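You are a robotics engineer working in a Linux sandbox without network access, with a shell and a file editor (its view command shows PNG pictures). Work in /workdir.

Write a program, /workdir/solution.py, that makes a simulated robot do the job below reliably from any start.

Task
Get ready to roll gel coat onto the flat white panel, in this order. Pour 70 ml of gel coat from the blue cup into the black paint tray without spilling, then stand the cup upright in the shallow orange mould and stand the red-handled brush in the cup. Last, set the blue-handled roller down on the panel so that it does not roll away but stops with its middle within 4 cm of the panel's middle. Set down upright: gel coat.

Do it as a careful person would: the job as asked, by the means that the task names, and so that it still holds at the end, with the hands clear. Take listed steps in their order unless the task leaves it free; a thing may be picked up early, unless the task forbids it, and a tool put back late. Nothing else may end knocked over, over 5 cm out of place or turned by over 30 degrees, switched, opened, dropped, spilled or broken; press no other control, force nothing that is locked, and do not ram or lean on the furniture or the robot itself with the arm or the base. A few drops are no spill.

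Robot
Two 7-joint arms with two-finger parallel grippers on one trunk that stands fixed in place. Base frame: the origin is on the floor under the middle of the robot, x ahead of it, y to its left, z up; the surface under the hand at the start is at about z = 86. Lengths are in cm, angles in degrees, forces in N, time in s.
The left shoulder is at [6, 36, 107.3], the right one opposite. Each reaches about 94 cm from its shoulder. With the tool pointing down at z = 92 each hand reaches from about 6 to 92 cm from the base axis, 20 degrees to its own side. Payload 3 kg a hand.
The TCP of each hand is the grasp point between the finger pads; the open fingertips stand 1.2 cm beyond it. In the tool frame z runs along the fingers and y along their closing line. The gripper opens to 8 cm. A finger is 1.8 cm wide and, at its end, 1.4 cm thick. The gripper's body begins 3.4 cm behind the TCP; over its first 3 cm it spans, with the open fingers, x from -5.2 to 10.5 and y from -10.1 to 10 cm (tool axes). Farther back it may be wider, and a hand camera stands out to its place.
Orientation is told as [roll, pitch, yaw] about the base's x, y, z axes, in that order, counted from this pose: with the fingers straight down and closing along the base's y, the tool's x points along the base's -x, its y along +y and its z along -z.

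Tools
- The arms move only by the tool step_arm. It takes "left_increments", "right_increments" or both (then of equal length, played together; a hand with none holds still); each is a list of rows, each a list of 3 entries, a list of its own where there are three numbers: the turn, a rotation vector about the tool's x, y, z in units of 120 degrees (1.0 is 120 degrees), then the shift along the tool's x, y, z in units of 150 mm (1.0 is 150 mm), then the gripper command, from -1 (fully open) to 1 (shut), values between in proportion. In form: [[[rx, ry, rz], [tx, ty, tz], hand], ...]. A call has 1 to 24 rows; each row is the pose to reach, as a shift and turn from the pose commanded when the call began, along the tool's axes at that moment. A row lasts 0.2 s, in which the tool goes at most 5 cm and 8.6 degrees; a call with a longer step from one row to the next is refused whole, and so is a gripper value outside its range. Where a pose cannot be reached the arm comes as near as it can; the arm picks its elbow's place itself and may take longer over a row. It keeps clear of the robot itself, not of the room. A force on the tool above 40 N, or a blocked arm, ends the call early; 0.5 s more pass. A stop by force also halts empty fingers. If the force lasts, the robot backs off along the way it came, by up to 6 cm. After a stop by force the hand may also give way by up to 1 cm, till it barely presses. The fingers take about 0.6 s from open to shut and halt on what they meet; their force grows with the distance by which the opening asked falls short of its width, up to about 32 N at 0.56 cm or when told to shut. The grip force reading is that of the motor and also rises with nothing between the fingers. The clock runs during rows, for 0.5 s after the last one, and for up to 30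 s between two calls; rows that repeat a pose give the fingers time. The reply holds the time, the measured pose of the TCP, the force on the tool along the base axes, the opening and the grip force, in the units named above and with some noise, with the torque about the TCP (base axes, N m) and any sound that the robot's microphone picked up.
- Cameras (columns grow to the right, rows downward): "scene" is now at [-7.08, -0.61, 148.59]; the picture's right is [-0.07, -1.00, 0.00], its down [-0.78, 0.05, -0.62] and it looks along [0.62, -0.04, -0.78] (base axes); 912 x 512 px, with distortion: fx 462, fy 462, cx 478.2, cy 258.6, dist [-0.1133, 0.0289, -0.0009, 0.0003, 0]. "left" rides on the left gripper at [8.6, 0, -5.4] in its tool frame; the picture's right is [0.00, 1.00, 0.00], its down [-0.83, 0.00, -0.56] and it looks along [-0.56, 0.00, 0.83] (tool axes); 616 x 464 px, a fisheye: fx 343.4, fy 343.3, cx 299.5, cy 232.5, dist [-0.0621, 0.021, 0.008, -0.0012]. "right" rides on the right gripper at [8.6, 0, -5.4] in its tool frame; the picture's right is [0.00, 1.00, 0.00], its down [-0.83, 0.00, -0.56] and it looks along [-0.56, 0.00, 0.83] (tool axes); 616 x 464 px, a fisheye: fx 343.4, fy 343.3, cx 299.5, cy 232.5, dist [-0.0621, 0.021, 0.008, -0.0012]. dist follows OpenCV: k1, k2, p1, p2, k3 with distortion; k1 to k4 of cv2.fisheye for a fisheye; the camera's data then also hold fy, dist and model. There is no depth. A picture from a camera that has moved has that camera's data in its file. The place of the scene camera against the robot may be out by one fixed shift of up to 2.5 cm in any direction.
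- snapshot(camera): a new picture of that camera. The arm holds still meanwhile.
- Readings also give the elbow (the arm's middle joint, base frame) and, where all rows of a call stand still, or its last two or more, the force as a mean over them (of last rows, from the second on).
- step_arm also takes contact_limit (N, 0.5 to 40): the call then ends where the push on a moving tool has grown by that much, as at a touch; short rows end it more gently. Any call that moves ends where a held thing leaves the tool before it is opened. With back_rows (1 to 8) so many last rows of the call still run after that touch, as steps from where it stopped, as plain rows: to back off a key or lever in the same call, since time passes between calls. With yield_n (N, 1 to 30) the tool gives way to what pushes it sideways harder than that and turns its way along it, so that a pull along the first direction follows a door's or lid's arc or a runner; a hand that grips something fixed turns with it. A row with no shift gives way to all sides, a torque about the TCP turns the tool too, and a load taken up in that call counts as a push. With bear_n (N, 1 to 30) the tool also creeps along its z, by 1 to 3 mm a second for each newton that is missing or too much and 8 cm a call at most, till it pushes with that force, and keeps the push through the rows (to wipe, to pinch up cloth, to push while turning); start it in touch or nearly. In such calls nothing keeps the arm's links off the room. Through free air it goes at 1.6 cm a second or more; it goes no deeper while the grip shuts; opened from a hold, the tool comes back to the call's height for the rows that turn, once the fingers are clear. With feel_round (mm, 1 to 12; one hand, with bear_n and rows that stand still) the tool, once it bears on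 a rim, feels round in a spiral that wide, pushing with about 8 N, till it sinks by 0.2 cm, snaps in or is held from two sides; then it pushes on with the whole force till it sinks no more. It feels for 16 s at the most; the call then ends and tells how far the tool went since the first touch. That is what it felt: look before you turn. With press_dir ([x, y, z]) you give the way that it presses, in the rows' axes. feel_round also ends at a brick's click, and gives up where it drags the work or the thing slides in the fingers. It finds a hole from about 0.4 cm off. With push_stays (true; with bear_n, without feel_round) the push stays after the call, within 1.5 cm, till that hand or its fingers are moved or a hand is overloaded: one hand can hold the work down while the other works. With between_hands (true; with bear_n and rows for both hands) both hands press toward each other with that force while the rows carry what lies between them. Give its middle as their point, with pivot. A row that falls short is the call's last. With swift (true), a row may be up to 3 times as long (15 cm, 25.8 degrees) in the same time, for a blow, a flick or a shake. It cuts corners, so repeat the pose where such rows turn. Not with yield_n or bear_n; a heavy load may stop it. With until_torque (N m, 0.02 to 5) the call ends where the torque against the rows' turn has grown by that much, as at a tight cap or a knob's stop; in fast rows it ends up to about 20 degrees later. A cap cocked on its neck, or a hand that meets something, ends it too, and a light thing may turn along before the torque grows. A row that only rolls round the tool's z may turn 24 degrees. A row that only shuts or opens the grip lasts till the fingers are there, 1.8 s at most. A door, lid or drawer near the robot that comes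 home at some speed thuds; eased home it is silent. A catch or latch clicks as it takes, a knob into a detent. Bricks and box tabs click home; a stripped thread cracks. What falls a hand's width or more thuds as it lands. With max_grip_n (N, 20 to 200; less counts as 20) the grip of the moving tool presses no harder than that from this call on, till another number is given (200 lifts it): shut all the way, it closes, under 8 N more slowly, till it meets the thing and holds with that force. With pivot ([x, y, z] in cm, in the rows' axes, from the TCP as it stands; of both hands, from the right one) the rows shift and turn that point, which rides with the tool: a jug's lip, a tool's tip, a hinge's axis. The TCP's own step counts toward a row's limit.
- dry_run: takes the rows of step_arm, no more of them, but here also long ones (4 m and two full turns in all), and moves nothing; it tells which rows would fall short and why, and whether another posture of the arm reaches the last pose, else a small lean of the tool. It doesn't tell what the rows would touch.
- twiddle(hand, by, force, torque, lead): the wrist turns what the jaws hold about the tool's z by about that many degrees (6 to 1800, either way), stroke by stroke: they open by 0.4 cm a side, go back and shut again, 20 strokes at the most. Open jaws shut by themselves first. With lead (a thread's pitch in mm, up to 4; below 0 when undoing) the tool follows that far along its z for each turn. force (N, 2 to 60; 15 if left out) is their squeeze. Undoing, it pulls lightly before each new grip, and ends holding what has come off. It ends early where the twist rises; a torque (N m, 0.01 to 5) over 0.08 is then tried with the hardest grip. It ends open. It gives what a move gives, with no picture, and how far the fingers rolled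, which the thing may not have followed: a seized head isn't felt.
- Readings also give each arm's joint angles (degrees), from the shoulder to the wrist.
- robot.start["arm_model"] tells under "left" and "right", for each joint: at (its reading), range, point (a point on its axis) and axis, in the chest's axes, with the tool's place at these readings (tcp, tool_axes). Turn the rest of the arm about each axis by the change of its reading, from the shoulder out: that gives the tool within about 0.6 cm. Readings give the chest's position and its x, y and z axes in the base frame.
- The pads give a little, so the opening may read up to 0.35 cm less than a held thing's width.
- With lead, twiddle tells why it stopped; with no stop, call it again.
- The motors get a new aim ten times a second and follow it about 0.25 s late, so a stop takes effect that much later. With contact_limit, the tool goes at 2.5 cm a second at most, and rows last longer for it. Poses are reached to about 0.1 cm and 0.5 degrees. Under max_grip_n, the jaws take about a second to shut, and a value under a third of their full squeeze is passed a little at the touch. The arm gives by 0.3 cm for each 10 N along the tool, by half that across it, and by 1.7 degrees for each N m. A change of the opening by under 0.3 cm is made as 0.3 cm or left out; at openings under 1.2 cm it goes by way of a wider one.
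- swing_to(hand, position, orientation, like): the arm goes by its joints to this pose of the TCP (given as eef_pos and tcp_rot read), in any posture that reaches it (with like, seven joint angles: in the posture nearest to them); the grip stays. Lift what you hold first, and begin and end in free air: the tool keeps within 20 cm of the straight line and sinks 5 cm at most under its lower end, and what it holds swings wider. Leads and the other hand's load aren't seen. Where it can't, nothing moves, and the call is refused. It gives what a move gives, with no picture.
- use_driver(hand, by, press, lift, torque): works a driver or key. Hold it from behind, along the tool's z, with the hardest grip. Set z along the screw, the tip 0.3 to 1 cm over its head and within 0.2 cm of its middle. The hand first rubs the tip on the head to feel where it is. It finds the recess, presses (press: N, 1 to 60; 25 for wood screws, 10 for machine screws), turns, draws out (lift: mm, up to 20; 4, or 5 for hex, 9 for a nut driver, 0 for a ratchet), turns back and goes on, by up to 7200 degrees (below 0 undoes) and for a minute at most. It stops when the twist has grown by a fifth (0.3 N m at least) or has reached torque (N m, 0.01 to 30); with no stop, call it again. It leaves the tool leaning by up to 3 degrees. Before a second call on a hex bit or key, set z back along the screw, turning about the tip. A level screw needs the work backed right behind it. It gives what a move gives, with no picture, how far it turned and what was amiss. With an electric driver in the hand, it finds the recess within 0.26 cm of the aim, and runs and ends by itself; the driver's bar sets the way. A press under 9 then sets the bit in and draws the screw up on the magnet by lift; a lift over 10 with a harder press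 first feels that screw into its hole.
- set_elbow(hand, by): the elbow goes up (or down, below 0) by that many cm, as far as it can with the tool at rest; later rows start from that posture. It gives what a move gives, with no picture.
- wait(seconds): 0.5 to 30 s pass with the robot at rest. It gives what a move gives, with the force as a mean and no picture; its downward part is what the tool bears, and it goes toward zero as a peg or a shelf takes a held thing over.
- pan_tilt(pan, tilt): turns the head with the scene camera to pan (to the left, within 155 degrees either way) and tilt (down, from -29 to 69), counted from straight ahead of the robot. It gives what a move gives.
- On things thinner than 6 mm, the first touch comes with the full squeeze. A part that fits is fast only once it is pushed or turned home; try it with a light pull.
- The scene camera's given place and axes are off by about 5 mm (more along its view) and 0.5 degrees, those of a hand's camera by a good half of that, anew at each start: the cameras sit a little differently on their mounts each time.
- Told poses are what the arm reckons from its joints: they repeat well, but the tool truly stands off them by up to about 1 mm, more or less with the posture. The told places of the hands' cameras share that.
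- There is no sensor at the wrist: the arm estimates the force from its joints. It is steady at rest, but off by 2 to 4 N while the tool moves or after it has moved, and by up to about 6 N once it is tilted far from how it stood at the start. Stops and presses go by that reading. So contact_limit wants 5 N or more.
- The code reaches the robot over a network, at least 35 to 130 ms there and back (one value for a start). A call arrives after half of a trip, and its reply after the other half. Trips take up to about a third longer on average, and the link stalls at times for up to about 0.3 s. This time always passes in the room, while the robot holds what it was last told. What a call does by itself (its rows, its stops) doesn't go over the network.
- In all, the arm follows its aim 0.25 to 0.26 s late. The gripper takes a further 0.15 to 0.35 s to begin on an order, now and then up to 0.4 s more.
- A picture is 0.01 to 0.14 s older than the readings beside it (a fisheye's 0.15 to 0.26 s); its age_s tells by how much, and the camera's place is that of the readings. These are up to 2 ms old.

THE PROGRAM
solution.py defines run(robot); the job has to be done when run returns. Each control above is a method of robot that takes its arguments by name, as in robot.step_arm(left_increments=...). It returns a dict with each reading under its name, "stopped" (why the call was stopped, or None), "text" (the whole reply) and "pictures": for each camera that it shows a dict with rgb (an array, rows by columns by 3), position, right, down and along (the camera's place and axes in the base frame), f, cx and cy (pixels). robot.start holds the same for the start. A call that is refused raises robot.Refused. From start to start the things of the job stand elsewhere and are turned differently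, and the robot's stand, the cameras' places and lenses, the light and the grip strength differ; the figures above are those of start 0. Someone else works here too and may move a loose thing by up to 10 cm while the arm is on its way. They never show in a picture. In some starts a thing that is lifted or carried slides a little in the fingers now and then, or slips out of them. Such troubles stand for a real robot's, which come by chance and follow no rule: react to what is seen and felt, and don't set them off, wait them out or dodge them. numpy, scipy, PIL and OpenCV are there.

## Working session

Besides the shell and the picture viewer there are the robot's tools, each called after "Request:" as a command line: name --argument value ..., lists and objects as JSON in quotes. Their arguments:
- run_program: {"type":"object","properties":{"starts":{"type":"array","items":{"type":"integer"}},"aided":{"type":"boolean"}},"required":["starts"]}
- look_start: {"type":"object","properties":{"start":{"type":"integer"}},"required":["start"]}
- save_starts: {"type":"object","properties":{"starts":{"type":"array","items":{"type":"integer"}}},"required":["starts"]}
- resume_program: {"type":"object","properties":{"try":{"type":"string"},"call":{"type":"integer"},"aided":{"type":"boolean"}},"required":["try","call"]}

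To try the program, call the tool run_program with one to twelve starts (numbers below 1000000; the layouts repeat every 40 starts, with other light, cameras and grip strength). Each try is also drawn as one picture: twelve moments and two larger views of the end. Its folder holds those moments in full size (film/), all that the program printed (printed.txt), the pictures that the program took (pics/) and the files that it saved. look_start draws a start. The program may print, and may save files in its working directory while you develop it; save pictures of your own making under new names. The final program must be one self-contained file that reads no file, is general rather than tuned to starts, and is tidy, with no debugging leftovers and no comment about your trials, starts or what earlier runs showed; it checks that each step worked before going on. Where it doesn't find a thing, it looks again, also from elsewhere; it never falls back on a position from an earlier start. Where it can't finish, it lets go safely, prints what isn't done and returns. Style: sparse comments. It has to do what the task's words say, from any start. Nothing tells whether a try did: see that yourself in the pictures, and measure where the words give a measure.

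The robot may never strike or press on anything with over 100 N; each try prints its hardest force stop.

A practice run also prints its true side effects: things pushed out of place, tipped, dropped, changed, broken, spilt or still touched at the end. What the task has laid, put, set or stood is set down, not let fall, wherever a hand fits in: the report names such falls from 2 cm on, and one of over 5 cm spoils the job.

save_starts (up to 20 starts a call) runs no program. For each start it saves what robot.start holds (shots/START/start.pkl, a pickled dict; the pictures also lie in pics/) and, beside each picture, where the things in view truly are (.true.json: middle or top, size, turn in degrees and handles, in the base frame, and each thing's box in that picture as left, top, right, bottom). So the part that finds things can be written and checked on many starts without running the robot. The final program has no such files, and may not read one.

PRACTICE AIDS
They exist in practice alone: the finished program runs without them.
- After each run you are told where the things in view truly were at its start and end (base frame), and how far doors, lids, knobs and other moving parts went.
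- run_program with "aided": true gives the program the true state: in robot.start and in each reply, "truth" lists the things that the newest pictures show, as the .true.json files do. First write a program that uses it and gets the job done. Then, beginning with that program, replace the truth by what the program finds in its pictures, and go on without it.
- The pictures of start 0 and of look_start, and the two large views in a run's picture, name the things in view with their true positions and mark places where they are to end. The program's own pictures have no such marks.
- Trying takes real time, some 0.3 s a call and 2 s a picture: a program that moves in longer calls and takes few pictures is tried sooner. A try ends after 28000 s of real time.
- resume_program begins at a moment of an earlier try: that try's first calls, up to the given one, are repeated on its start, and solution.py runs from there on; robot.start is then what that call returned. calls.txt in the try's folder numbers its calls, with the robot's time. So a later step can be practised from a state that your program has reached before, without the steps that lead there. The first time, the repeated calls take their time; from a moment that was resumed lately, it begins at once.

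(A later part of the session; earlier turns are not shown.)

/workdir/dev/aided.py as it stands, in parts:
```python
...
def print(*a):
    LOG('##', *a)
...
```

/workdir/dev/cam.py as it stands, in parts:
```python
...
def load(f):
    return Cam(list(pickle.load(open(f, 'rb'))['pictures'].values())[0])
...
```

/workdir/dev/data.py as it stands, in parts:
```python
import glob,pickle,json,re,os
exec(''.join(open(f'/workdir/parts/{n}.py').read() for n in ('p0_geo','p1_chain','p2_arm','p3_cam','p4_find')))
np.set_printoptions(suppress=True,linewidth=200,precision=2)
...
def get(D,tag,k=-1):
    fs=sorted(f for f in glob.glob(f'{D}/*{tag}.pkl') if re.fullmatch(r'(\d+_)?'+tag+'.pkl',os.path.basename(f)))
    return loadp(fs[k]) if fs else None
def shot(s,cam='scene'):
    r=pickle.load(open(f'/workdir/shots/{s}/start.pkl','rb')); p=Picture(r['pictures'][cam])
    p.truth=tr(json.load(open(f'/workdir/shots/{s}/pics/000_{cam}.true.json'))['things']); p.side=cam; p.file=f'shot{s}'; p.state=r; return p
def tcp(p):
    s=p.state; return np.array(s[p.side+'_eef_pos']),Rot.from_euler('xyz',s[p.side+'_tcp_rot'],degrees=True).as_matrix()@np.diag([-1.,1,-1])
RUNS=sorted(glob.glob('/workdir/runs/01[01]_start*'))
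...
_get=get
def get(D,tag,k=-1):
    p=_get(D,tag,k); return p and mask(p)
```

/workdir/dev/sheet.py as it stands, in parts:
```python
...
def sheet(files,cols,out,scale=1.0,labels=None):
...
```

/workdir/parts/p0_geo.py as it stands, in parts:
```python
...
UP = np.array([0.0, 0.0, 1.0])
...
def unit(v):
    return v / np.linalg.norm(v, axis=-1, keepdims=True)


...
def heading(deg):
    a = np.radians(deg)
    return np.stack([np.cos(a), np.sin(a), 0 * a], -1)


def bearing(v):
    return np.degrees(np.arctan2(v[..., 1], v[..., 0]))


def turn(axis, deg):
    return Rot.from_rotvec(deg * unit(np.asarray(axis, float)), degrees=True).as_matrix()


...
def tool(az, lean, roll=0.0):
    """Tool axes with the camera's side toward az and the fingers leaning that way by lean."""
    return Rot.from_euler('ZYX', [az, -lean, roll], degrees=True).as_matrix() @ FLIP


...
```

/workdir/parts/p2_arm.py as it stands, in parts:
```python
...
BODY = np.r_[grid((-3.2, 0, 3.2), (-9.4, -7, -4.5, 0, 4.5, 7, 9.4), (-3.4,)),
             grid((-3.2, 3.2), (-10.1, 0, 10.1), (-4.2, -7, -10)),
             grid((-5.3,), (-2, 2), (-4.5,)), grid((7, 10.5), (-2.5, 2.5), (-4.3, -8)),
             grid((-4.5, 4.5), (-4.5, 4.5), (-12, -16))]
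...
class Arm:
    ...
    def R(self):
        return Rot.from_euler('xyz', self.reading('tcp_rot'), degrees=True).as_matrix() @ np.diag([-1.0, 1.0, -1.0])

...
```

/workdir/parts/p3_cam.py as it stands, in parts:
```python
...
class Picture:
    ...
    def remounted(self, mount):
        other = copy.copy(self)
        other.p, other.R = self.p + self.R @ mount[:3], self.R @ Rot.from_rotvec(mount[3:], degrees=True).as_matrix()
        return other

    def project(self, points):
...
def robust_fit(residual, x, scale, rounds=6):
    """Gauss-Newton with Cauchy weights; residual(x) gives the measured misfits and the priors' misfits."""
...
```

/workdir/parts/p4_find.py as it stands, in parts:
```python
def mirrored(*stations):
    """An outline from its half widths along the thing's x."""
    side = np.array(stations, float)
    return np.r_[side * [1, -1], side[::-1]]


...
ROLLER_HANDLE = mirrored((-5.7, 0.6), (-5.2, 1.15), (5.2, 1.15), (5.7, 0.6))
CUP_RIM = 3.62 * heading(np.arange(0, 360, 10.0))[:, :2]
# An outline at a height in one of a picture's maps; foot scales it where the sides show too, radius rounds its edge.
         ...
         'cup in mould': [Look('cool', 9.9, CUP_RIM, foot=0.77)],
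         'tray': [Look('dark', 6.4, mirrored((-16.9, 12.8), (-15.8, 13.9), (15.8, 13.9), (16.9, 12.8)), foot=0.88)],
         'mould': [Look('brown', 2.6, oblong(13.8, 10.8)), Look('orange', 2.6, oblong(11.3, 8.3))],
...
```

View /workdir/dev/a.png

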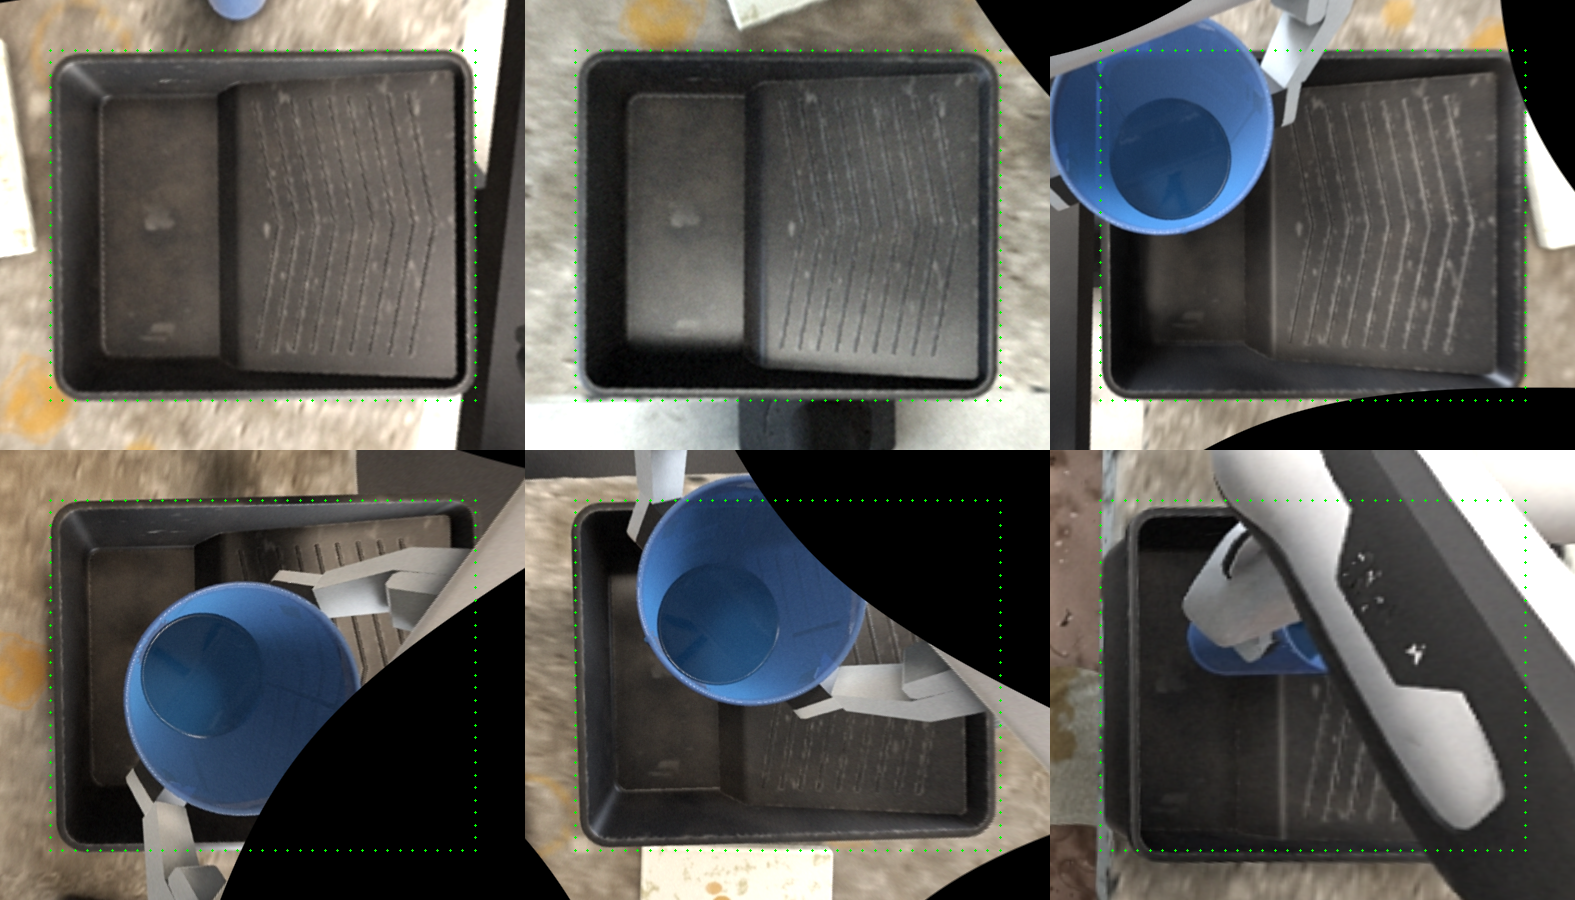

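```bash
cd /workdir; python - <<'E'
s=open('/workdir/parts/p4_find.py').read()
s=s.replace("mirrored((-16.9, 12.8), (-15.8, 13.9), (15.8, 13.9), (16.9, 12.8)), foot=0.88","TRAY_RIM, foot=0.89")
s=s.replace("CUP_RIM = 3.62","TRAY_RIM = mirrored((-16.7, 11.7), (-16.1, 13.1), (-14.7, 13.7), (14.7, 13.7), (16.1, 13.1), (16.7, 11.7))\nCUP_RIM = 3.62")
open('/workdir/parts/p4_find.py','w').write(s)
E
cat > parts/p5_cup.py <<'E'


RIM, LIP, BORE, TAPER, DEEP = 3.52, 0.1, 3.35, 0.072, 9.75


def spokes(axis):
    first = unit(np.cross([0.3, 0.9, 0.1], axis))
    return heading(np.arange(0, 360, 2.0))[:, :2] @ [first, np.cross(axis, first)]


def volume(axis, drop):
    """What the cup holds when the level is that far below the middle of its rim."""
    depth = (np.arange(2000) + 0.5) * DEEP / 2000
    r = BORE - TAPER * depth
    t = np.clip((drop - depth * axis[2]) / max(np.hypot(axis[0], axis[1]), 1e-3) / r, -1, 1)
    return (r * r * (np.arccos(t) - t * np.sqrt(1 - t * t))).mean() * DEEP


def brim_tilt(amount):
    """The tilt at which that amount just reaches the cup's lip."""
    tilts = np.arange(100.0, 0, -1)
    held = [volume(turn([0, 1, 0], t) @ UP, BORE * np.sin(np.radians(t))) for t in tilts]
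    return np.interp(amount, held, tilts)


class Gauge:
    """The rim, axis and level of the cup in the hand, fitted to one picture."""

    def __init__(self, picture, rim, axis):
        self.picture, self.guess = picture, axis
        self.x = np.r_[rim, 0, 0, 0]
        self.bluish = picture.rgb[..., 2] - picture.rgb[..., 0]
        self.shade = SHADE(picture)

    def axis_of(self, x):
        return unit(self.guess + np.radians(x[3:5]) @ spokes(self.guess)[[0, 45]])

    def rim_points(self, x):
        axis = self.axis_of(x)
        ring = x[:3] - LIP * axis + RIM * spokes(axis)
        return ring + LIP * unit(np.cross(np.cross(axis, spokes(axis)), self.picture.p - ring))

    def pool_points(self, x):
        axis = self.axis_of(x)
        top, down = x[:3] + BORE * spokes(axis), -axis - TAPER * spokes(axis)
        return top + down * (x[2] - x[5] - top[:, 2:]) / down[:, 2:]

    def pool_in_view(self):
        points, axis, lens = self.pool_points(self.x), self.axis_of(self.x), self.picture.p
        mouth = lens + (points - lens) * ((self.x[:3] - lens) @ axis / ((points - lens) @ axis))[:, None]
        return (np.linalg.norm(mouth - self.x[:3], axis=1) < BORE - 0.1) & ((self.x[:3] - points) @ axis > 0.3)

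    def edges(self, image, points, reach):
        """The steepest fall of the image within reach pixels of each point: place, normal and strength."""
        uv = self.picture.project(points)
        normals = unit((np.roll(uv, -1, 0) - np.roll(uv, 1, 0))[:, ::-1] * [1, -1])
        normals *= np.sign(((uv - uv.mean(0)) * normals).sum(1, keepdims=True))
        at = (uv[:, None] + normals[:, None] * np.arange(-reach - 3, reach + 3.1, 0.25)[:, None]).astype(np.float32)
        profiles = gaussian_filter1d(cv2.remap(image, at, None, cv2.INTER_LINEAR), 1.2, axis=0, mode='wrap')
        fall = -gaussian_filter1d(profiles, 3.5, order=1)[:, 12:-12]
        strength = fall.max(1).clip(0) * cv2.remap(self.picture.clear, at, None, cv2.INTER_NEAREST).min(1)
        w = (fall - 0.7 * fall.max(1, keepdims=True)).clip(0) * (abs(np.arange(fall.shape[1]) - fall.argmax(1)[:, None]) < 6) + 1e-12
        return (at[:, 12:-12] * w[..., None]).sum(1) / w.sum(1)[:, None], normals, strength

    def misfit(self, points, edges):
        return ((self.picture.project(points) - edges[0]) * edges[1]).sum(1)[edges[2] > 0]

    def fit(self):
        """False unless both the rim and the pool's edge are plainly there."""
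        for reach in (30, 16, 8, 3):
            rim = self.edges(self.bluish, self.rim_points(self.x), reach)
            self.x = robust_fit(lambda x: (self.misfit(self.rim_points(x), rim), 0.5 * x[3:]), self.x, reach / 4)
        drops, scores = np.arange(1.5, 9, 0.05), []
        for self.x[5] in drops:
            strength = self.edges(self.shade, self.pool_points(self.x), 3)[2][self.pool_in_view()]
            scores.append(np.sqrt(strength).sum() / max(len(strength), 90))
        self.x[5] = drops[np.argmax(scores)]
        for reach in (8, 5, 3, 3):
            rim, pool = self.edges(self.bluish, self.rim_points(self.x), 3), self.edges(self.shade, self.pool_points(self.x), reach)
            pool[2][~self.pool_in_view()] = 0
            self.x = robust_fit(lambda x: (np.r_[self.misfit(self.rim_points(x), rim), self.misfit(self.pool_points(x), pool)],
                                           0.1 * x[3:5]), self.x, reach / 5)
        self.rim, self.axis = self.x[:3], self.axis_of(self.x)
        self.amount = volume(self.axis, self.x[5])
        self.misses = self.misfit(self.rim_points(self.x), rim), self.misfit(self.pool_points(self.x), pool)
        return all((abs(miss) < 1).sum() > 70 for miss in self.misses)
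E
sed -i "s/'p4_find')/'p4_find','p5_cup')/" dev/data.py
cat > dev/t_gauge.py <<'E'
exec(open('dev/data.py').read())
import sys,time
M=pickle.load(open('dev/mounts.pkl','rb'))
lin=lambda p:(p.rgb/255)**2.2
FEAT={'light':lambda p:-np.log(p.rgb+10).mean(-1),'R':lambda p:-np.log(p.rgb[...,0]+15),'B':lambda p:-np.log(p.rgb[...,2]+15),
 'B-R':lambda p:-np.log(np.maximum(p.rgb[...,2]-p.rgb[...,0],0)+15),'B-G':lambda p:-np.log(np.maximum(p.rgb[...,2]-p.rgb[...,1],0)+15),
 'linB-R':lambda p:-np.log(np.maximum(lin(p)[...,2]-lin(p)[...,0],0)+.005),'linB-G':lambda p:-np.log(np.maximum(lin(p)[...,2]-lin(p)[...,1],0)+.005)}
a=np.array([np.sin(np.radians(35)),0,-np.cos(np.radians(35))])
def gauge(D,tag):
    p=_get(D,tag); P,R=tcp(p); p=p.remounted(M[D,'left']*[1,1,1,1,1,.3])
    g=Gauge(p,P+R@(1.4*a+.17*np.array([-a[2],0,a[0]])),R@a); g.ok=g.fit(); return g
if __name__=='__main__':
  for name in sys.argv[1:]:
    SHADE=FEAT[name]; print(name)
    for D in RUNS:
        G=[gauge(D,t) for t in ('cup_grip','cup_lift','over_tray','after66','after71','mould_pre','mould_over','cup_down')]
        print(D[-7:],' '.join('%5.1f%s(%3d)'%(g.amount,' ' if g.ok else '!',(abs(g.misses[1])<.5).sum()) for g in G))
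    for s,T in ((0,79),(3,41),(9,105)):
        G=[gauge(f'/workdir/runs/009_start{s}',t) for t in ('lift','u0','u15','u30','d30','d15','d0')]
        print(s,T,' '.join('%5.1f%s(%3d)'%(g.amount,' ' if g.ok else '!',(abs(g.misses[1])<.5).sum()) for g in G),'%.1f'%(G[1].amount-G[-1].amount))
E
time python dev/t_gauge.py light B B-R linB-R linB-G
```

```text
light
_start2 127.5 ( 96) 127.2 (104) 132.8 (169)  91.6 (180)  69.6 (171)  63.0 (108)  62.9 (111)  61.8 (117)
_start0 126.1 ( 93) 126.3 ( 78) 126.8 ( 86)  82.1 ( 68)  59.4!( 76)  59.4 (116)  59.2 (110)  58.1 (116)
_start1 126.9 ( 91) 126.9 ( 96) 134.0 (122)  93.9!(100)  63.7 ( 51)  63.4 (102)  63.3 ( 98)  61.9 (112)
start14 126.2 (103) 126.7 (108) 133.9 (109)  93.0 ( 85)  62.3 ( 56)  61.1 ( 91)  60.4 (105)  59.6 (115)
start18 125.9 ( 98) 126.4 (107) 126.0 (101)  85.0 ( 91)  61.7 (102)  63.4 ( 93)  62.7 ( 93)  61.8 ( 95)
_start4 126.9 (113) 126.7 (101) 133.6 (119)  92.9 (108)  71.2 (106)  64.7 ( 98)  64.2 (113)  62.7 (109)
_start6 133.5 (154) 125.0 (107) 133.2 (130)  89.9 ( 93)  68.2 (103)  60.5 (112)  60.2 (117)  58.9 (124)
0 79 127.2 ( 95) 126.6 (113) 130.4 ( 99) 127.4 (101)  49.2 (102)  50.5!(111)  48.9!(117) 77.7Traceback (most recent call last):
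  File "/workdir/dev/t_gauge.py", line 19, in <module>
    G=[gauge(f'/workdir/runs/009_start{s}',t) for t in ('lift','u0','u15','u30','d30','d15','d0')]
       ~~~~~^^^^^^^^^^^^^^^^^^^^^^^^^^^^^^^^^
  File "/workdir/dev/t_gauge.py", line 10, in gauge
    p=_get(D,tag); P,R=tcp(p); p=p.remounted(M[D,'left']*[1,1,1,1,1,.3])
                                             ~~~~~~~~~~~^~~~~~~~~~~~~~~
TypeError: can't multiply sequence by non-int of type 'NoneType'

real	0m37.592s
user	0m37.083s
sys	0m0.534s
```

```bash
cd /workdir; sed -i "s/p=p.remounted(M\[D,'left'\]\*\[1,1,1,1,1,.3\])/m=M.get((D,'left')); p=p if m is None else p.remounted(m*[1,1,1,1,1,.3])/" dev/t_gauge.py
cat > dev/t_unwrap.py <<'E'
exec(open('dev/t_gauge.py').read().split("if __name__")[0])
sys.path.insert(0,'dev'); from sheet import sheet
SHADE=FEAT['light']; ims=[]
for k,tag in ((0,'cup_lift'),(0,'over_tray'),(0,'after71'),(0,'mould_over'),(1,'over_tray'),(1,'after71'),(3,'over_tray'),(3,'after71')):
    g=gauge(RUNS[k],tag); p=g.picture
    uv=p.project(g.pool_points(g.x)); c=uv.mean(0); n=unit(uv-c)
    at=(uv[None]+n[None]*np.arange(-9,9,.1)[:,None,None]).astype(np.float32)
    im=cv2.resize(cv2.remap(p.rgb,at,None,cv2.INTER_CUBIC),None,fx=3,fy=1)[:,:,::-1]; im=np.clip(im*230/np.percentile(im,99),0,255).astype(np.uint8).copy(); im[90,::12]=255
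    x,y=c.astype(int); crop=p.rgb[max(y-90,0):y+90,x-110:x+110,::-1].astype(np.uint8); crop=cv2.resize(crop,(220,180))
    ims.append(np.hstack([crop,im]))
sheet(ims,2,'dev/a.png',1)
E
python dev/t_unwrap.py
```

```text
(no output)
```

View /workdir/dev/a.png

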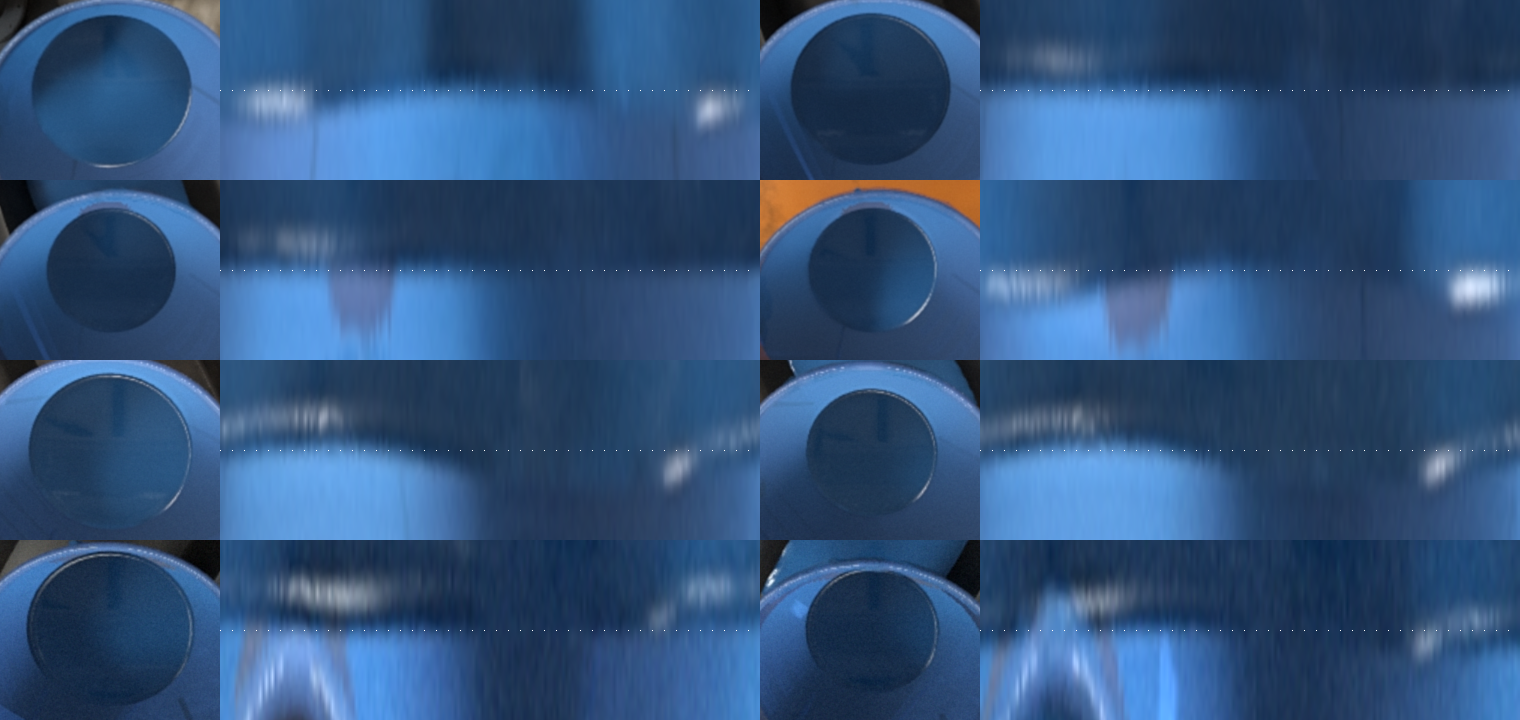

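```bash
cd /workdir; python - <<'E'
s=open('/workdir/parts/p5_cup.py').read()
s=s.replace("        fall = -gaussian_filter1d(profiles, 3.5, order=1)[:, 12:-12]\n","""        fall = -gaussian_filter1d(profiles, SIG, axis=1, order=1)[:, 12:-12]
        if image.ndim == 3:
            fall = POST(fall, gaussian_filter1d(profiles, 12, axis=1)[:, 12:-12], profiles)
""").replace("1.2, axis=0","ALONG, axis=0").replace("np.arange(1.5, 9, 0.05)","np.arange(1.5, 9, 0.1)")
open('/workdir/parts/p5_cup.py','w').write(s)
s=open('/workdir/dev/t_gauge.py').read()
s=s.replace("a=np.array([np.sin","""SIG=3.5; ALONG=1.5
def chroma(g): return lambda p:np.ascontiguousarray(((p.rgb/255)**g)@np.float32([[-1,-1],[0,1.5],[1,0]]))
for g in (1,1.5,2.2): FEAT['c%g'%g]=chroma(g)
def POST(fall,mean,prof):
    d=prof[:,-10:].mean(1)-prof[:,:10].mean(1); d=unit(gaussian_filter1d(d,2,axis=0,mode='wrap')+1e-9)
    return -(fall*d[:,None]).sum(-1)/(np.linalg.norm(prof.mean(1),axis=-1)[:,None]+1e-3)
a=np.array([np.sin""",1)
open('/workdir/dev/t_gauge.py','w').write(s)
E
(python dev/t_gauge.py B-R c1 > /tmp/a.txt &  python dev/t_gauge.py c1.5 c2.2 > /tmp/b.txt; wait); cat /tmp/a.txt /tmp/b.txt
```

```text
B-R
_start2 133.9 (123) 133.3 (137) 131.7 (143)  90.3 (134)  67.9 (151)  69.7 (100)  69.8 ( 92) 194.6!( 16)
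_start0 132.0 (110) 132.0 (107) 130.9 (110)  87.9 (119)  64.0!(123)  65.4 (155)  63.5 (121) 220.8!( 17)
_start1 133.0 ( 74) 132.8 ( 75) 133.0 (101)  92.2!( 87)  67.6!( 83)  69.3 (107)  68.1 ( 81) 174.1!( 34)
start14 134.4!( 46) 132.7 ( 80) 133.0 ( 95)  91.1 ( 92)  65.7 ( 92)  66.8 (101)  66.3 ( 78) 164.2!( 39)
start18 132.5 ( 79) 132.7 ( 87) 132.0 ( 97)  91.2 ( 92)  68.6 (120)  69.8 (106)  69.1 ( 95)  94.7!( 11)
_start4 130.5 ( 54) 132.8 ( 90) 128.4 ( 75)  91.1!( 90)  68.8 (106)  70.6 (121)  68.9 (106)  76.8 (107)
_start6 132.4 (117) 132.7 (123) 130.6 (111)  85.4 ( 71)  66.6 (111)  67.2 (134)  66.0 (100) 261.2!( 33)
0 79 132.8 (110) 132.1 (126) 132.8 ( 97) 133.8 ( 90)  56.4 (121)  57.1!(145)  55.2!(133) 76.9
3 41 131.7 (102) 131.7 ( 94) 131.6 ( 99) 133.0 (114)  93.1 (121)  92.0 (125)  92.6 ( 99) 39.1
9 105 133.2 ( 97) 132.4 ( 91) 132.3 ( 86) 134.8 ( 97)  28.7 ( 89)  30.1!(127)  29.9 (135) 102.5
c1
_start2 127.2 ( 66) 133.1 (121) 132.8 (156)  91.6 (151)  69.5 (159)  69.5 (123)  69.8 (135)  68.9 (158)
_start0 132.5 (128) 133.0 (147) 133.3 (154)  89.7 (164)  66.5!(141)  66.3 (148)  65.5 (139)  64.9 (136)
_start1 133.6 ( 96) 133.5 (123) 134.0 ( 95)  93.7!( 94)  69.5!( 97)  69.8 (106)  69.5 (100)  68.0 (121)
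start14 133.3 ( 99) 133.6 (102) 134.2 (109)  93.2 (100)  67.1 ( 99)  67.8 (104) 231.1!(  9)  66.3 (133)
start18 133.9 (135) 133.9 (136) 133.9 (112)  93.2 ( 99)  70.3 (124)  70.2 (106)  70.2 (115)  68.9 (136)
_start4 133.6 ( 76) 133.3 ( 78) 127.5 ( 61)  92.8!( 92)  70.9 (104)  71.6 (129)  71.1 (127)  70.0 ( 78)
_start6 132.8 (115) 126.6 ( 68) 133.0 (140)  89.6 ( 91)  68.5 (113)  68.0 (128)  66.6 ( 95)  66.4 (162)
0 79 133.3 (154) 132.2 (114) 129.0 ( 81) 135.0 ( 89)  57.9 (120)  58.3!(133)  55.3!(103) 76.9
3 41 133.5 (138) 132.9 (100) 133.7 (102) 134.5 (101)  94.7 (103)  91.8 ( 97)  93.7 (103) 39.3
9 105 133.3 (114) 130.5 ( 52) 124.8 ( 69) 134.8 ( 88)  31.7 ( 91) 216.1!( 14)  30.1 (108) 100.4
c1.5
_start2 132.5 ( 98) 134.3 (127) 133.3 (165)  92.1 (159)  70.0 (165)  70.5 (142)  69.9 (139)  70.0 (156)
_start0 132.6 (130) 133.1 (153) 133.8 (158)  90.2 (169)  66.8!(131)  66.8 (154)  65.9 (132)  65.9 (135)
_start1 134.1 (111) 134.0 (117) 134.2 (117)  94.1!( 96)  70.0!( 93)  70.3 (103)  69.9 (110)  69.1 (117)
start14 133.6 ( 96) 134.0 (106) 134.5 (111)  93.5 ( 97)  67.7 ( 96)  68.2 (108) 230.8!(  9)  67.4 (134)
start18 134.1 (119) 134.4 (120) 134.4 (110)  94.1 (105)  70.9 (116)  70.6 (100)  70.3 (106)  70.0 (136)
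_start4 133.9 (103) 133.3 ( 70) 128.5 ( 62)  93.4!( 97)  71.4 (104)  72.1 (134)  71.4 (139)  75.5 ( 47)
_start6 133.9 (153) 133.8 (127) 133.6 (133)  90.2 ( 97)  68.8 (107)  68.9 (138)  67.7 (137)  67.6 (161)
0 79 133.6 (146) 132.9 (106) 134.6 (119) 135.4 ( 89)  57.8 (102)  59.5!(145)  56.7!(120) 76.2
3 41 133.8 (129) 132.5 ( 93) 133.5 ( 87) 134.7 ( 89)  94.8 ( 93)  92.9 (110)  92.9 (108) 39.6
9 105 134.0 (106) 132.7 ( 99) 131.8 ( 94) 133.3 ( 77)  28.0 ( 62) 216.2!( 10)  31.4 (115) 101.3
c2.2
_start2 131.4 ( 83) 132.9 (114) 133.8 (164)  92.7 (161)  70.6 (174)  70.9 (132)  70.3 (131)  71.0 (156)
_start0 132.8 (105) 133.4 (140) 134.2 (158)  90.5 (158)  66.7!(122)  67.1 (135)  66.5 (127)  66.8 (132)
_start1 134.6 (123) 134.0 ( 97) 134.5 (117)  94.5!( 96)  70.4!( 93)  70.6 ( 88)  70.1 ( 92)  69.9 (115)
start14 133.9 ( 96) 134.5 (101) 134.7 (106)  93.7 ( 94)  68.2 ( 93)  68.8 (100)  68.2 ( 92)  68.4 (133)
start18 134.5 (114) 134.9 (112) 134.8 (109)  94.5 ( 98)  71.5 (114)  70.9 ( 97)  70.5 (101)  70.9 (131)
_start4 133.6 ( 82) 133.0 ( 73) 133.8 (108)  93.7!( 94)  71.8 (107)  72.7 (134)  71.8 (125)  76.4 ( 46)
_start6 134.3 (157) 134.2 (141) 133.8 (129)  90.6 ( 97)  69.2 (105)  69.6 (138)  68.2 (128)  68.7 (159)
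0 79 134.0 (132) 132.7 (104) 135.2 (122) 133.2 ( 62)  52.3 ( 74)  60.2!(146)  55.7!(112) 77.0
3 41 134.2 (128) 132.4 (105) 127.2 ( 97) 133.1 ( 60)  91.0 ( 73)  92.1 ( 87)  93.0 (110) 39.3
9 105 134.2 ( 90) 132.6 (100) 127.6 ( 73) 132.1 ( 69)  24.6 ( 98) 215.5!(  9)  30.4 (110) 102.2
```

```bash
cd /workdir; python - <<'E'
s=open('/workdir/parts/p5_cup.py').read()
old=s[s.index("class Gauge:"):]
new='''class Gauge:
    """The rim, axis and contents of the cup in the hand, fitted to one picture from a guess of rim and axis."""

    def __init__(self, picture, rim, axis):
        self.picture, self.guess = picture, axis
        self.bluish = picture.rgb[..., 2] - picture.rgb[..., 0]
        # Colour differences in linear light are free of the white glint on the meniscus.
        self.colour = (picture.rgb / 255) ** 2.2 @ np.float32([[-1, -1], [0, 1.5], [1, 0]])
        x = np.r_[rim, 0, 0, 0]
        for reach in (30, 16, 8, 3):
            rim = self.edges(self.bluish, self.rim_points(x), reach)
            x = robust_fit(lambda y: (self.misfit(self.rim_points(y), rim), 0.5 * y[3:]), x, reach / 4)
        tries = [np.r_[x[:5], drop] for drop in np.arange(1.5, 9, 0.25)]
        tries.sort(key=lambda y: -np.sqrt(self.pool_edges(y, 5)[2]).sum())
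        _, x, self.counts = max((self.refined(y) for y in tries[:4]), key=lambda fit: fit[0])
        self.rim, self.axis = x[:3], self.axis_of(x)
        self.amount = volume(self.axis, x[5])
        self.sure = self.counts[0] > 45 and self.counts[1] > 75
        self.x = x

    def axis_of(self, x):
        return unit(self.guess + np.radians(x[3:5]) @ spokes(self.guess)[[0, 45]])

    def rim_points(self, x):
        axis = self.axis_of(x)
        ring = x[:3] - LIP * axis + RIM * spokes(axis)
        return ring + LIP * unit(np.cross(np.cross(axis, spokes(axis)), self.picture.p - ring))

    def pool_points(self, x):
        axis = self.axis_of(x)
        top, down = x[:3] + BORE * spokes(axis), -axis - TAPER * spokes(axis)
        return top + down * (x[2] - x[5] - top[:, 2:]) / down[:, 2:]

    def edges(self, image, points, reach):
        """The steepest step of the image within reach pixels of each point: place, normal and strength."""
        uv = self.picture.project(points)
        normals = unit((np.roll(uv, -1, 0) - np.roll(uv, 1, 0))[:, ::-1] * [1, -1])
        normals *= np.sign(((uv - uv.mean(0)) * normals).sum(1, keepdims=True))
        at = (uv[:, None] + normals[:, None] * np.arange(-reach - 3, reach + 3.1, 0.25)[:, None]).astype(np.float32)
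        profiles = gaussian_filter1d(cv2.remap(image, at, None, cv2.INTER_LINEAR), ALONG, axis=0, mode='wrap')
        step = -gaussian_filter1d(profiles, SIG, axis=1, order=1)[:, 12:-12]
        if image.ndim == 3:
            change = unit(gaussian_filter1d((profiles[:, :10] - profiles[:, -10:]).mean(1), 2, axis=0, mode='wrap') + 1e-9)
            step = (step * change[:, None]).sum(-1) / (np.linalg.norm(profiles.mean(1), axis=1, keepdims=True) + 1e-3)
        strength = step.max(1).clip(0) * cv2.remap(self.picture.clear, at, None, cv2.INTER_NEAREST).min(1)
        near = abs(np.arange(step.shape[1]) - step.argmax(1)[:, None]) < 6
        w = (step - 0.7 * step.max(1, keepdims=True)).clip(0) * near + 1e-12
        return (at[:, 12:-12] * w[..., None]).sum(1) / w.sum(1)[:, None], normals, strength

    def pool_edges(self, x, reach):
        points, axis, lens = self.pool_points(x), self.axis_of(x), self.picture.p
        mouth = lens + (points - lens) * ((x[:3] - lens) @ axis / ((points - lens) @ axis))[:, None]
        places, normals, strength = self.edges(self.colour, points, reach)
        return places, normals, strength * (np.linalg.norm(mouth - x[:3], axis=1) < BORE - 0.05)

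    def misfit(self, points, edges):
        return ((self.picture.project(points) - edges[0]) * edges[1]).sum(1) * (edges[2] > 0)

    def refined(self, x):
        for reach in (10, 6, 4, 3, 3):
            rim, pool = self.edges(self.bluish, self.rim_points(x), 3), self.pool_edges(x, reach)
            x = robust_fit(lambda y: (np.r_[self.misfit(self.rim_points(y), rim), self.misfit(self.pool_points(y), pool)],
                                      0.1 * y[3:5]), x, reach / 5, 4)
        on_rim, on_pool = (e[2] * (abs(self.misfit(p, e)) < 0.8) for p, e in ((self.rim_points(x), rim), (self.pool_points(x), pool)))
        return np.sqrt(on_pool).sum(), x, (np.count_nonzero(on_rim), np.count_nonzero(on_pool))
'''
s=s.replace(old,new)
open('/workdir/parts/p5_cup.py','w').write(s)
E
cat > dev/t_gauge.py <<'E'
exec(open('dev/data.py').read())
import sys,time
M=pickle.load(open('dev/mounts.pkl','rb'))
SIG=3.5; ALONG=1.5
a=np.array([np.sin(np.radians(35)),0,-np.cos(np.radians(35))])
def gauge(D,tag):
    p=_get(D,tag); P,R=tcp(p); m=M.get((D,'left')); p=p if m is None else p.remounted(m*[1,1,1,1,1,.3])
    return Gauge(p,P+R@(1.4*a+.17*np.array([-a[2],0,a[0]])),R@a)
f=lambda G:' '.join('%5.1f%s(%3d,%3d)'%(g.amount,' ' if g.sure else '!',*g.counts) for g in G)
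if __name__=='__main__':
    exec(sys.argv[1]); print(sys.argv[1])
    for D in RUNS:
        print(D[-7:],f([gauge(D,t) for t in ('cup_grip','cup_lift','over_tray','after66','after71','mould_pre','mould_over','cup_down')]))
    for s,T in ((0,79),(3,41),(9,105)):
        G=[gauge(f'/workdir/runs/009_start{s}',t) for t in ('lift','u0','u15','d15','d0')]
        print(s,T,f(G),'%.1f'%(G[1].amount-G[-1].amount))
E
time (python dev/t_gauge.py "BORE=3.35" > /tmp/a.txt &  python dev/t_gauge.py "BORE=3.4;TAPER=0.072;ALONG=2.5;SIG=4.5" > /tmp/b.txt; wait); cat /tmp/a.txt /tmp/b.txt
```

```text
BORE=3.35
_start2 131.4 (129,102) 132.9 (129,119) 133.8 (129,167)  92.7 (111,165)  70.6 (117,179)  70.9 (126,149)  70.3 (126,151)  71.0 (127,157)
_start0 132.7 (122,132) 133.4 (122,155) 134.2 (123,160)  90.5 (103,160)  66.7 ( 61,134)  67.1 (127,160)  66.5 (127,157)  66.8 (127,144)
_start1 134.6 (112,135) 133.9 (111,121) 134.5 (112,128)  94.5 ( 63,105)  70.1 ( 93,108)  70.2 (112,116)  69.9 (112,123)  70.0 (112,129)
start14 133.9 (107,108) 134.5 (107,122) 134.7 (107,121)  93.6 ( 96,115)  68.1 ( 80,107)  68.6 (105,117) 232.7!( 66, 36)  68.3 (106,138)
start18 134.4 (114,134) 134.8 (114,130) 134.8 (107,125)  94.5 ( 78,112)  71.4 ( 90,119)  70.8 (106,112)  70.4 (107,117)  70.8 (106,140)
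_start4 133.9 (108,117) 133.1 (114, 97) 133.8 (118,121)  93.4 (105,120)  71.8 (107,124)  72.6 (123,146)  71.6 (122,144)  75.1 (116, 77)
_start6 134.3 (131,165) 134.2 (131,145) 133.8 (132,134)  90.6 ( 81,114)  69.2 ( 75,119)  69.6 (132,151)  68.2 (131,142)  68.7 (132,163)
0 79 134.0 (124,159) 132.7 (125,125) 135.2 (124,136)  60.0 ( 60,162)  55.6!( 31,133) 77.1
3 41 134.2 (117,146) 132.4 (117,117) 129.1 (103,103)  92.1 ( 97,101)  93.0 ( 90,122) 39.4
9 105 134.2 (120,119) 132.6 (120,113) 128.4 (104, 96)  25.3!( 44,120)  30.5 ( 70,134) 102.2
BORE=3.4;TAPER=0.072;ALONG=2.5;SIG=4.5
_start2 131.5 (128,105) 132.9 (128,119) 134.0 (129,168)  91.4 (111,169)  68.4 (122,180)  68.7 (129,155)  68.3 (129,150)  68.9 (128,156)
_start0 133.5 (122,136) 133.7 (122,156) 134.5 (122,164)  89.3 ( 99,157)  64.3 ( 62,133)  64.8 (127,164)  64.2 (127,161)  64.6 (127,139)
_start1 134.9 (113,144) 134.2 (113,131) 134.9 (113,133)  93.3 ( 62,107)  67.9 ( 90,113)  68.3 (114,127)  68.0 (114,136)  67.9 (114,148)
start14 134.5 (107,116) 135.0 (107,125) 135.1 (107,128)  92.5 ( 92,119)  65.8 ( 78,113)  66.3 (107,124) 236.2!(107, 38)  66.1 (106,142)
start18 134.8 (113,140) 135.2 (114,136) 135.2 (110,132)  93.4 ( 81,119)  69.3 ( 85,122)  68.9 (106,118)  68.4 (107,124)  68.8 (108,141)
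_start4 134.3 (115,124) 134.5 (115,115) 133.9 (118,133)  92.4 ( 64,108)  69.8 (107,141)  70.6 (123,152)  69.7 (122,153)  74.7!(111, 74)
_start6 134.6 (131,168) 134.7 (131,148) 133.7 (132,129)  89.0 ( 80,130)  66.9 ( 74,126)  67.3 (132,158)  65.9 (132,147)  66.2 (132,163)
0 79 134.3 (124,160) 133.3 (125,132) 135.5 (124,134)  57.3 ( 57,161)  53.0!( 37,137) 80.3
3 41 134.7 (116,146) 133.1 (117,114) 127.6 (100,115)  90.9 ( 95,103)  91.9 ( 89,127) 41.1
9 105 134.7 (120,128) 133.1 (120,117) 127.8 (104,114)  21.1!( 43,145)  26.7 ( 60,150) 106.4
real	1m53.718s
user	2m41.571s
sys	0m2.510s
```

```bash
cd /workdir; sed -i 's/RIM, LIP, BORE, TAPER, DEEP = 3.52, 0.1, 3.35, 0.072, 9.75/RIM, LIP, BORE, TAPER, DEEP = 3.52, 0.1, 3.385, 0.072, 9.75/; s/ALONG, axis=0/2.5, axis=0/; s/profiles, SIG,/profiles, 4.5,/' parts/p5_cup.py
python - <<'E'
exec(open('dev/data.py').read())
import sys; sys.path.insert(0,'dev'); from sheet import sheet
for t in (56,60,64,66,68,71,74,78): print(t, round(volume(turn([0,1,0],t)@UP,BORE*np.sin(np.radians(t))),1),end='; ')
print()
names={}
ims=[]
for s in range(20):
    L=[]
    for cam in ('scene','right','left'): L+=json.load(open(f'shots/{s}/pics/000_{cam}.true.json'))['things']
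    for t in L: names.setdefault(t['name'],t)
    p=shot(s); r=p.truth['roller']; g=np.array(r['centre'])-3.2*heading(r['yaw'])
    if s in (0,2,3,5,12,15,17,4):
        u,v=np.meshgrid(np.arange(30,-30,-.15),np.arange(30,-30,-.15)); 
        uv=p.project(np.stack([g[0]+v,g[1]+u,0*u+98],-1)).astype(np.float32)
        im=cv2.remap(p.rgb,uv,None,cv2.INTER_LINEAR)[:,:,::-1].astype(np.uint8).copy()
        for side,col in ((0,(0,255,0)),(180,(255,0,255))):
            B=(BODY@tool(r['yaw']+side,0).T)[:,:2]; h=cv2.convexHull((200-B[:,::-1]/.15).astype(np.int32)); cv2.polylines(im,[h],True,col,1)
        cv2.putText(im,str(s),(5,20),0,.7,(0,255,255),2); ims.append(im)
sheet(ims,4,'dev/a.png',1)
for n,t in names.items(): print(n,{k:v for k,v in t.items() if k not in('box','name')})
E
```

```text
56 128.1; 60 106.6; 64 84.3; 66 73.4; 68 63.0; 71 48.2; 74 34.7; 78 19.0; 
gel coat cup {'centre': [50.6, 17.1, 91.0], 'size': [7.4, 7.2, 10.0], 'yaw': 160.0, 'tilt': 0, 'foot_top_z': [86.0, 96.0]}
paint tray {'centre': [45.7, -4.9, 89.2], 'size': [34.0, 28.0, 6.5], 'yaw': 173.0, 'tilt': 0, 'foot_top_z': [86.0, 92.5]}
mould {'top': [59.4, 35.1, 86.6], 'size': [20.6, 14.6], 'yaw': 177.0}
laminating brush {'centre': [34.0, 32.5, 86.8], 'size': [22.0, 5.1, 1.7], 'yaw': -91.0, 'tilt': 0, 'foot_top_z': [86.0, 87.7], 'handles': [[34.2, 38.9, 86.8]]}
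resin roller {'centre': [57.5, -49.1, 87.2], 'size': [25.5, 11.6, 2.4], 'yaw': -26.0, 'tilt': 0, 'foot_top_z': [86.0, 88.5]}
fibreglass panel {'centre': [76.3, -1.8, 86.6], 'size': [15.0, 20.0, 1.2], 'yaw': 165.0, 'tilt': 0, 'foot_top_z': [86.0, 87.2]}
hatch mould {'centre': [59.4, 35.1, 87.3], 'size': [27.6, 21.6, 2.6], 'yaw': 177.0, 'tilt': 0, 'foot_top_z': [86.0, 88.6]}
fume fan vanes {'centre': [98.4, -7.1, 112.5], 'moves': 'turns', 'axis': [0.97, -0.26, 0.0], 'pivot': [101.0, -7.8, 112.5], 'now': 0.0, 'shut_open': [0.0, 180.0]}
mixing cup {'centre': [84.5, 39.0, 91.0], 'size': [7.4, 7.2, 10.0], 'yaw': -90.0, 'tilt': 0, 'foot_top_z': [86.0, 96.0]}
resin jug {'centre': [83.3, 53.0, 93.2], 'size': [17.3, 12.0, 14.5], 'yaw': 100.0, 'tilt': 0, 'foot_top_z': [86.0, 100.5], 'handles': [[81.9, 60.9, 94.0]]}
roller drum {'centre': [41.2, -31.4, 87.2], 'moves': 'turns', 'axis': [-0.95, 0.3, 0.0], 'pivot': [41.2, -31.4, 87.2], 'now': 0.9, 'shut_open': [0.0, 360.0]}
fume fan speed dial {'centre': [85.7, -1.3, 90.7], 'handles': [[85.7, -1.3, 90.6]], 'moves': 'turns', 'axis': [0.0, 0.0, -1.0], 'pivot': [85.7, -1.3, 89.6], 'now': 0.0, 'shut_open': [0.0, 120.0]}
wax sponge {'centre': [85.0, -21.5, 87.3], 'corners': [[88.5, -19.8, 87.3], [83.3, -18.0, 87.3], [81.5, -23.2, 87.3], [86.7, -25.1, 87.3]], 'top_z': 88.6}
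fume fan {'centre': [92.5, -3.1, 105.9], 'size': [26.8, 22.0, 39.9], 'yaw': -105.0, 'tilt': 0, 'foot_top_z': [86.0, 125.9], 'handles': [[92.0, -3.0, 99.7]]}
black cable {'centre': [75.5, -39.9, 86.4], 'corners': [[83.7, -44.2, 86.4], [82.0, -33.2, 86.4], [68.5, -34.3, 86.4], [70.0, -45.5, 86.4]], 'top_z': 86.4}
left carton flap {'centre': [69.1, -70.0, 99.0], 'handles': [[68.9, -64.5, 97.0]], 'moves': 'turns', 'axis': [-1.0, -0.07, 0.0], 'pivot': [69.0, -77.3, 101.7], 'now': 200.2, 'shut_open': [0.0, 190.0]}
catalyst pump {'centre': [102.4, 25.0, 113.1], 'handles': [[106.3, 25.0, 116.1]], 'moves': 'slides', 'axis': [0.0, 0.0, -1.0], 'now': -0.0, 'shut_open': [0.0, 1.3]}
wax tin {'centre': [90.5, 4.0, 87.5], 'size': [9.0, 9.0, 3.0], 'yaw': -90.0, 'tilt': 0, 'foot_top_z': [86.0, 89.0]}
resin scale tare button {'centre': [82.4, 46.5, 87.9], 'handles': [[82.4, 46.5, 88.1]], 'moves': 'slides', 'axis': [0.0, 0.0, -1.0], 'now': -0.0, 'shut_open': [0.0, 0.2]}
pump collar {'centre': [101.3, 30.0, 105.5], 'size': [3.9, 3.9, 12.4], 'yaw': -90.0, 'tilt': 0, 'foot_top_z': [99.3, 111.7]}
```

View /workdir/dev/a.png

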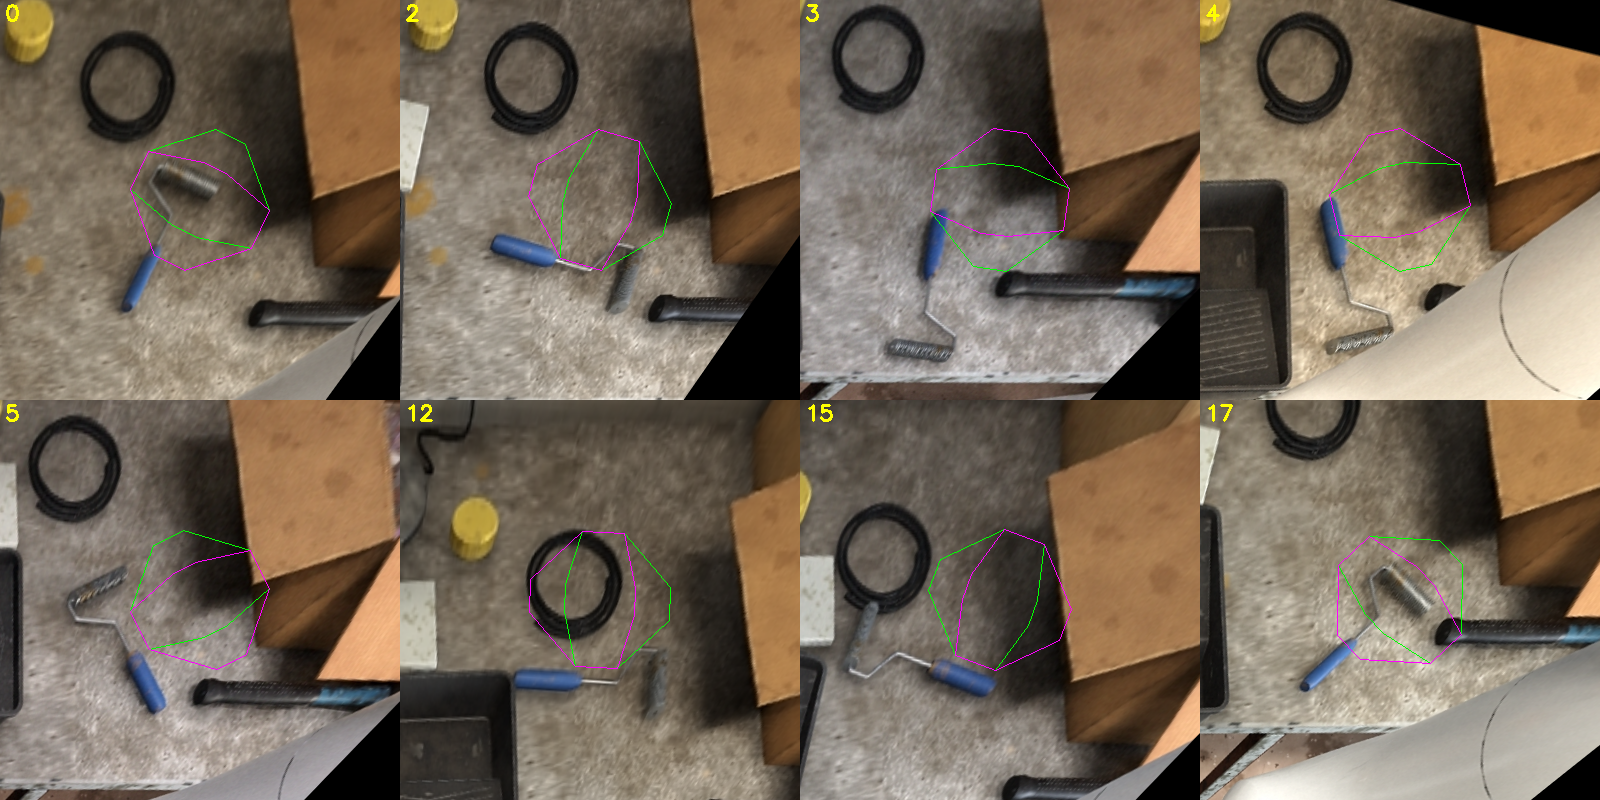

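```bash
cd /workdir; python - <<'E'
exec(open('dev/data.py').read())
for s in range(20):
    L=[]
    for cam in ('scene','right','left'): L+=json.load(open(f'shots/{s}/pics/000_{cam}.true.json'))['things']
    N={}
    for t in L: N.setdefault(t['name'],[]).append(t)
    P=np.array(N['fibreglass panel'][0]['centre']); Mo=np.array(N['hatch mould'][0]['centre']); C=np.array(N['gel coat cup'][0]['centre'])
    o='%2d'%s
    if 'fume fan vanes' in N:
        v=N['fume fan vanes'][0]; ax=np.array(v['axis']); d=np.array(v['centre'])-P
        o+=' vanes-panel %s along %.0f across %.0f axis %.0f'%(d[:2].round(),d@ax,np.cross(ax,d)[2],bearing(ax))
    for n in ('mixing cup','resin jug'):
        if n in N: d=min((np.array(t['centre'])-Mo for t in N[n]),key=np.linalg.norm); o+=' | %s-mould %s'%(n,d[:2].round())
    if 'fume fan vanes' in N: o+=' vanes-mould %s vanes-cup %s'%((np.array(v['centre'])-Mo)[:2].round(),(np.array(v['centre'])-C)[:2].round())
    print(o)
E
```

```text
 0 vanes-panel [22. -5.] along 23 across 1 axis -15 | mixing cup-mould [25.  4.] | resin jug-mould [24. 18.] vanes-mould [ 39. -42.] vanes-cup [ 48. -24.]
 1 vanes-panel [23.  5.] along 21 across 11 axis -15 vanes-mould [ 33. -32.] vanes-cup [ 54. -17.]
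 2 | mixing cup-mould [20. 12.]
 3 | mixing cup-mould [21.  6.]
 4 vanes-panel [21.  2.] along 20 across 7 axis -15 | mixing cup-mould [20. -1.] vanes-mould [ 32. -37.] vanes-cup [ 48. -34.]
 5 | mixing cup-mould [ 28. -11.]
 6 vanes-panel [27. 12.] along 23 across 18 axis -15 | mixing cup-mould [26.  9.] vanes-mould [ 40. -37.] vanes-cup [ 51. -16.]
 7
 8 vanes-panel [21. 12.] along 17 across 18 axis -15 | mixing cup-mould [20. -1.] vanes-mould [ 32. -37.] vanes-cup [ 50. -18.]
 9 vanes-panel [27. 11.] along 24 across 18 axis -15 | mixing cup-mould [20. -1.] | resin jug-mould [17. 23.] vanes-mould [ 32. -37.] vanes-cup [ 43. -16.]
10
11 | mixing cup-mould [20. -1.] | resin jug-mould [17. 23.]
12 vanes-panel [20.  3.] along 19 across 8 axis -15 | mixing cup-mould [24. -7.] vanes-mould [ 36. -43.] vanes-cup [ 33. -21.]
13 | mixing cup-mould [20. -1.]
14
15 vanes-panel [20. 18.] along 15 across 23 axis -15 vanes-mould [ 40. -38.] vanes-cup [ 33. -16.]
16
17 | mixing cup-mould [29. -9.]
18
19 vanes-panel [24. 11.] along 21 across 17 axis -15 | mixing cup-mould [20.  6.] | resin jug-mould [16. 30.] vanes-mould [ 31. -30.] vanes-cup [ 50. -20.]
```

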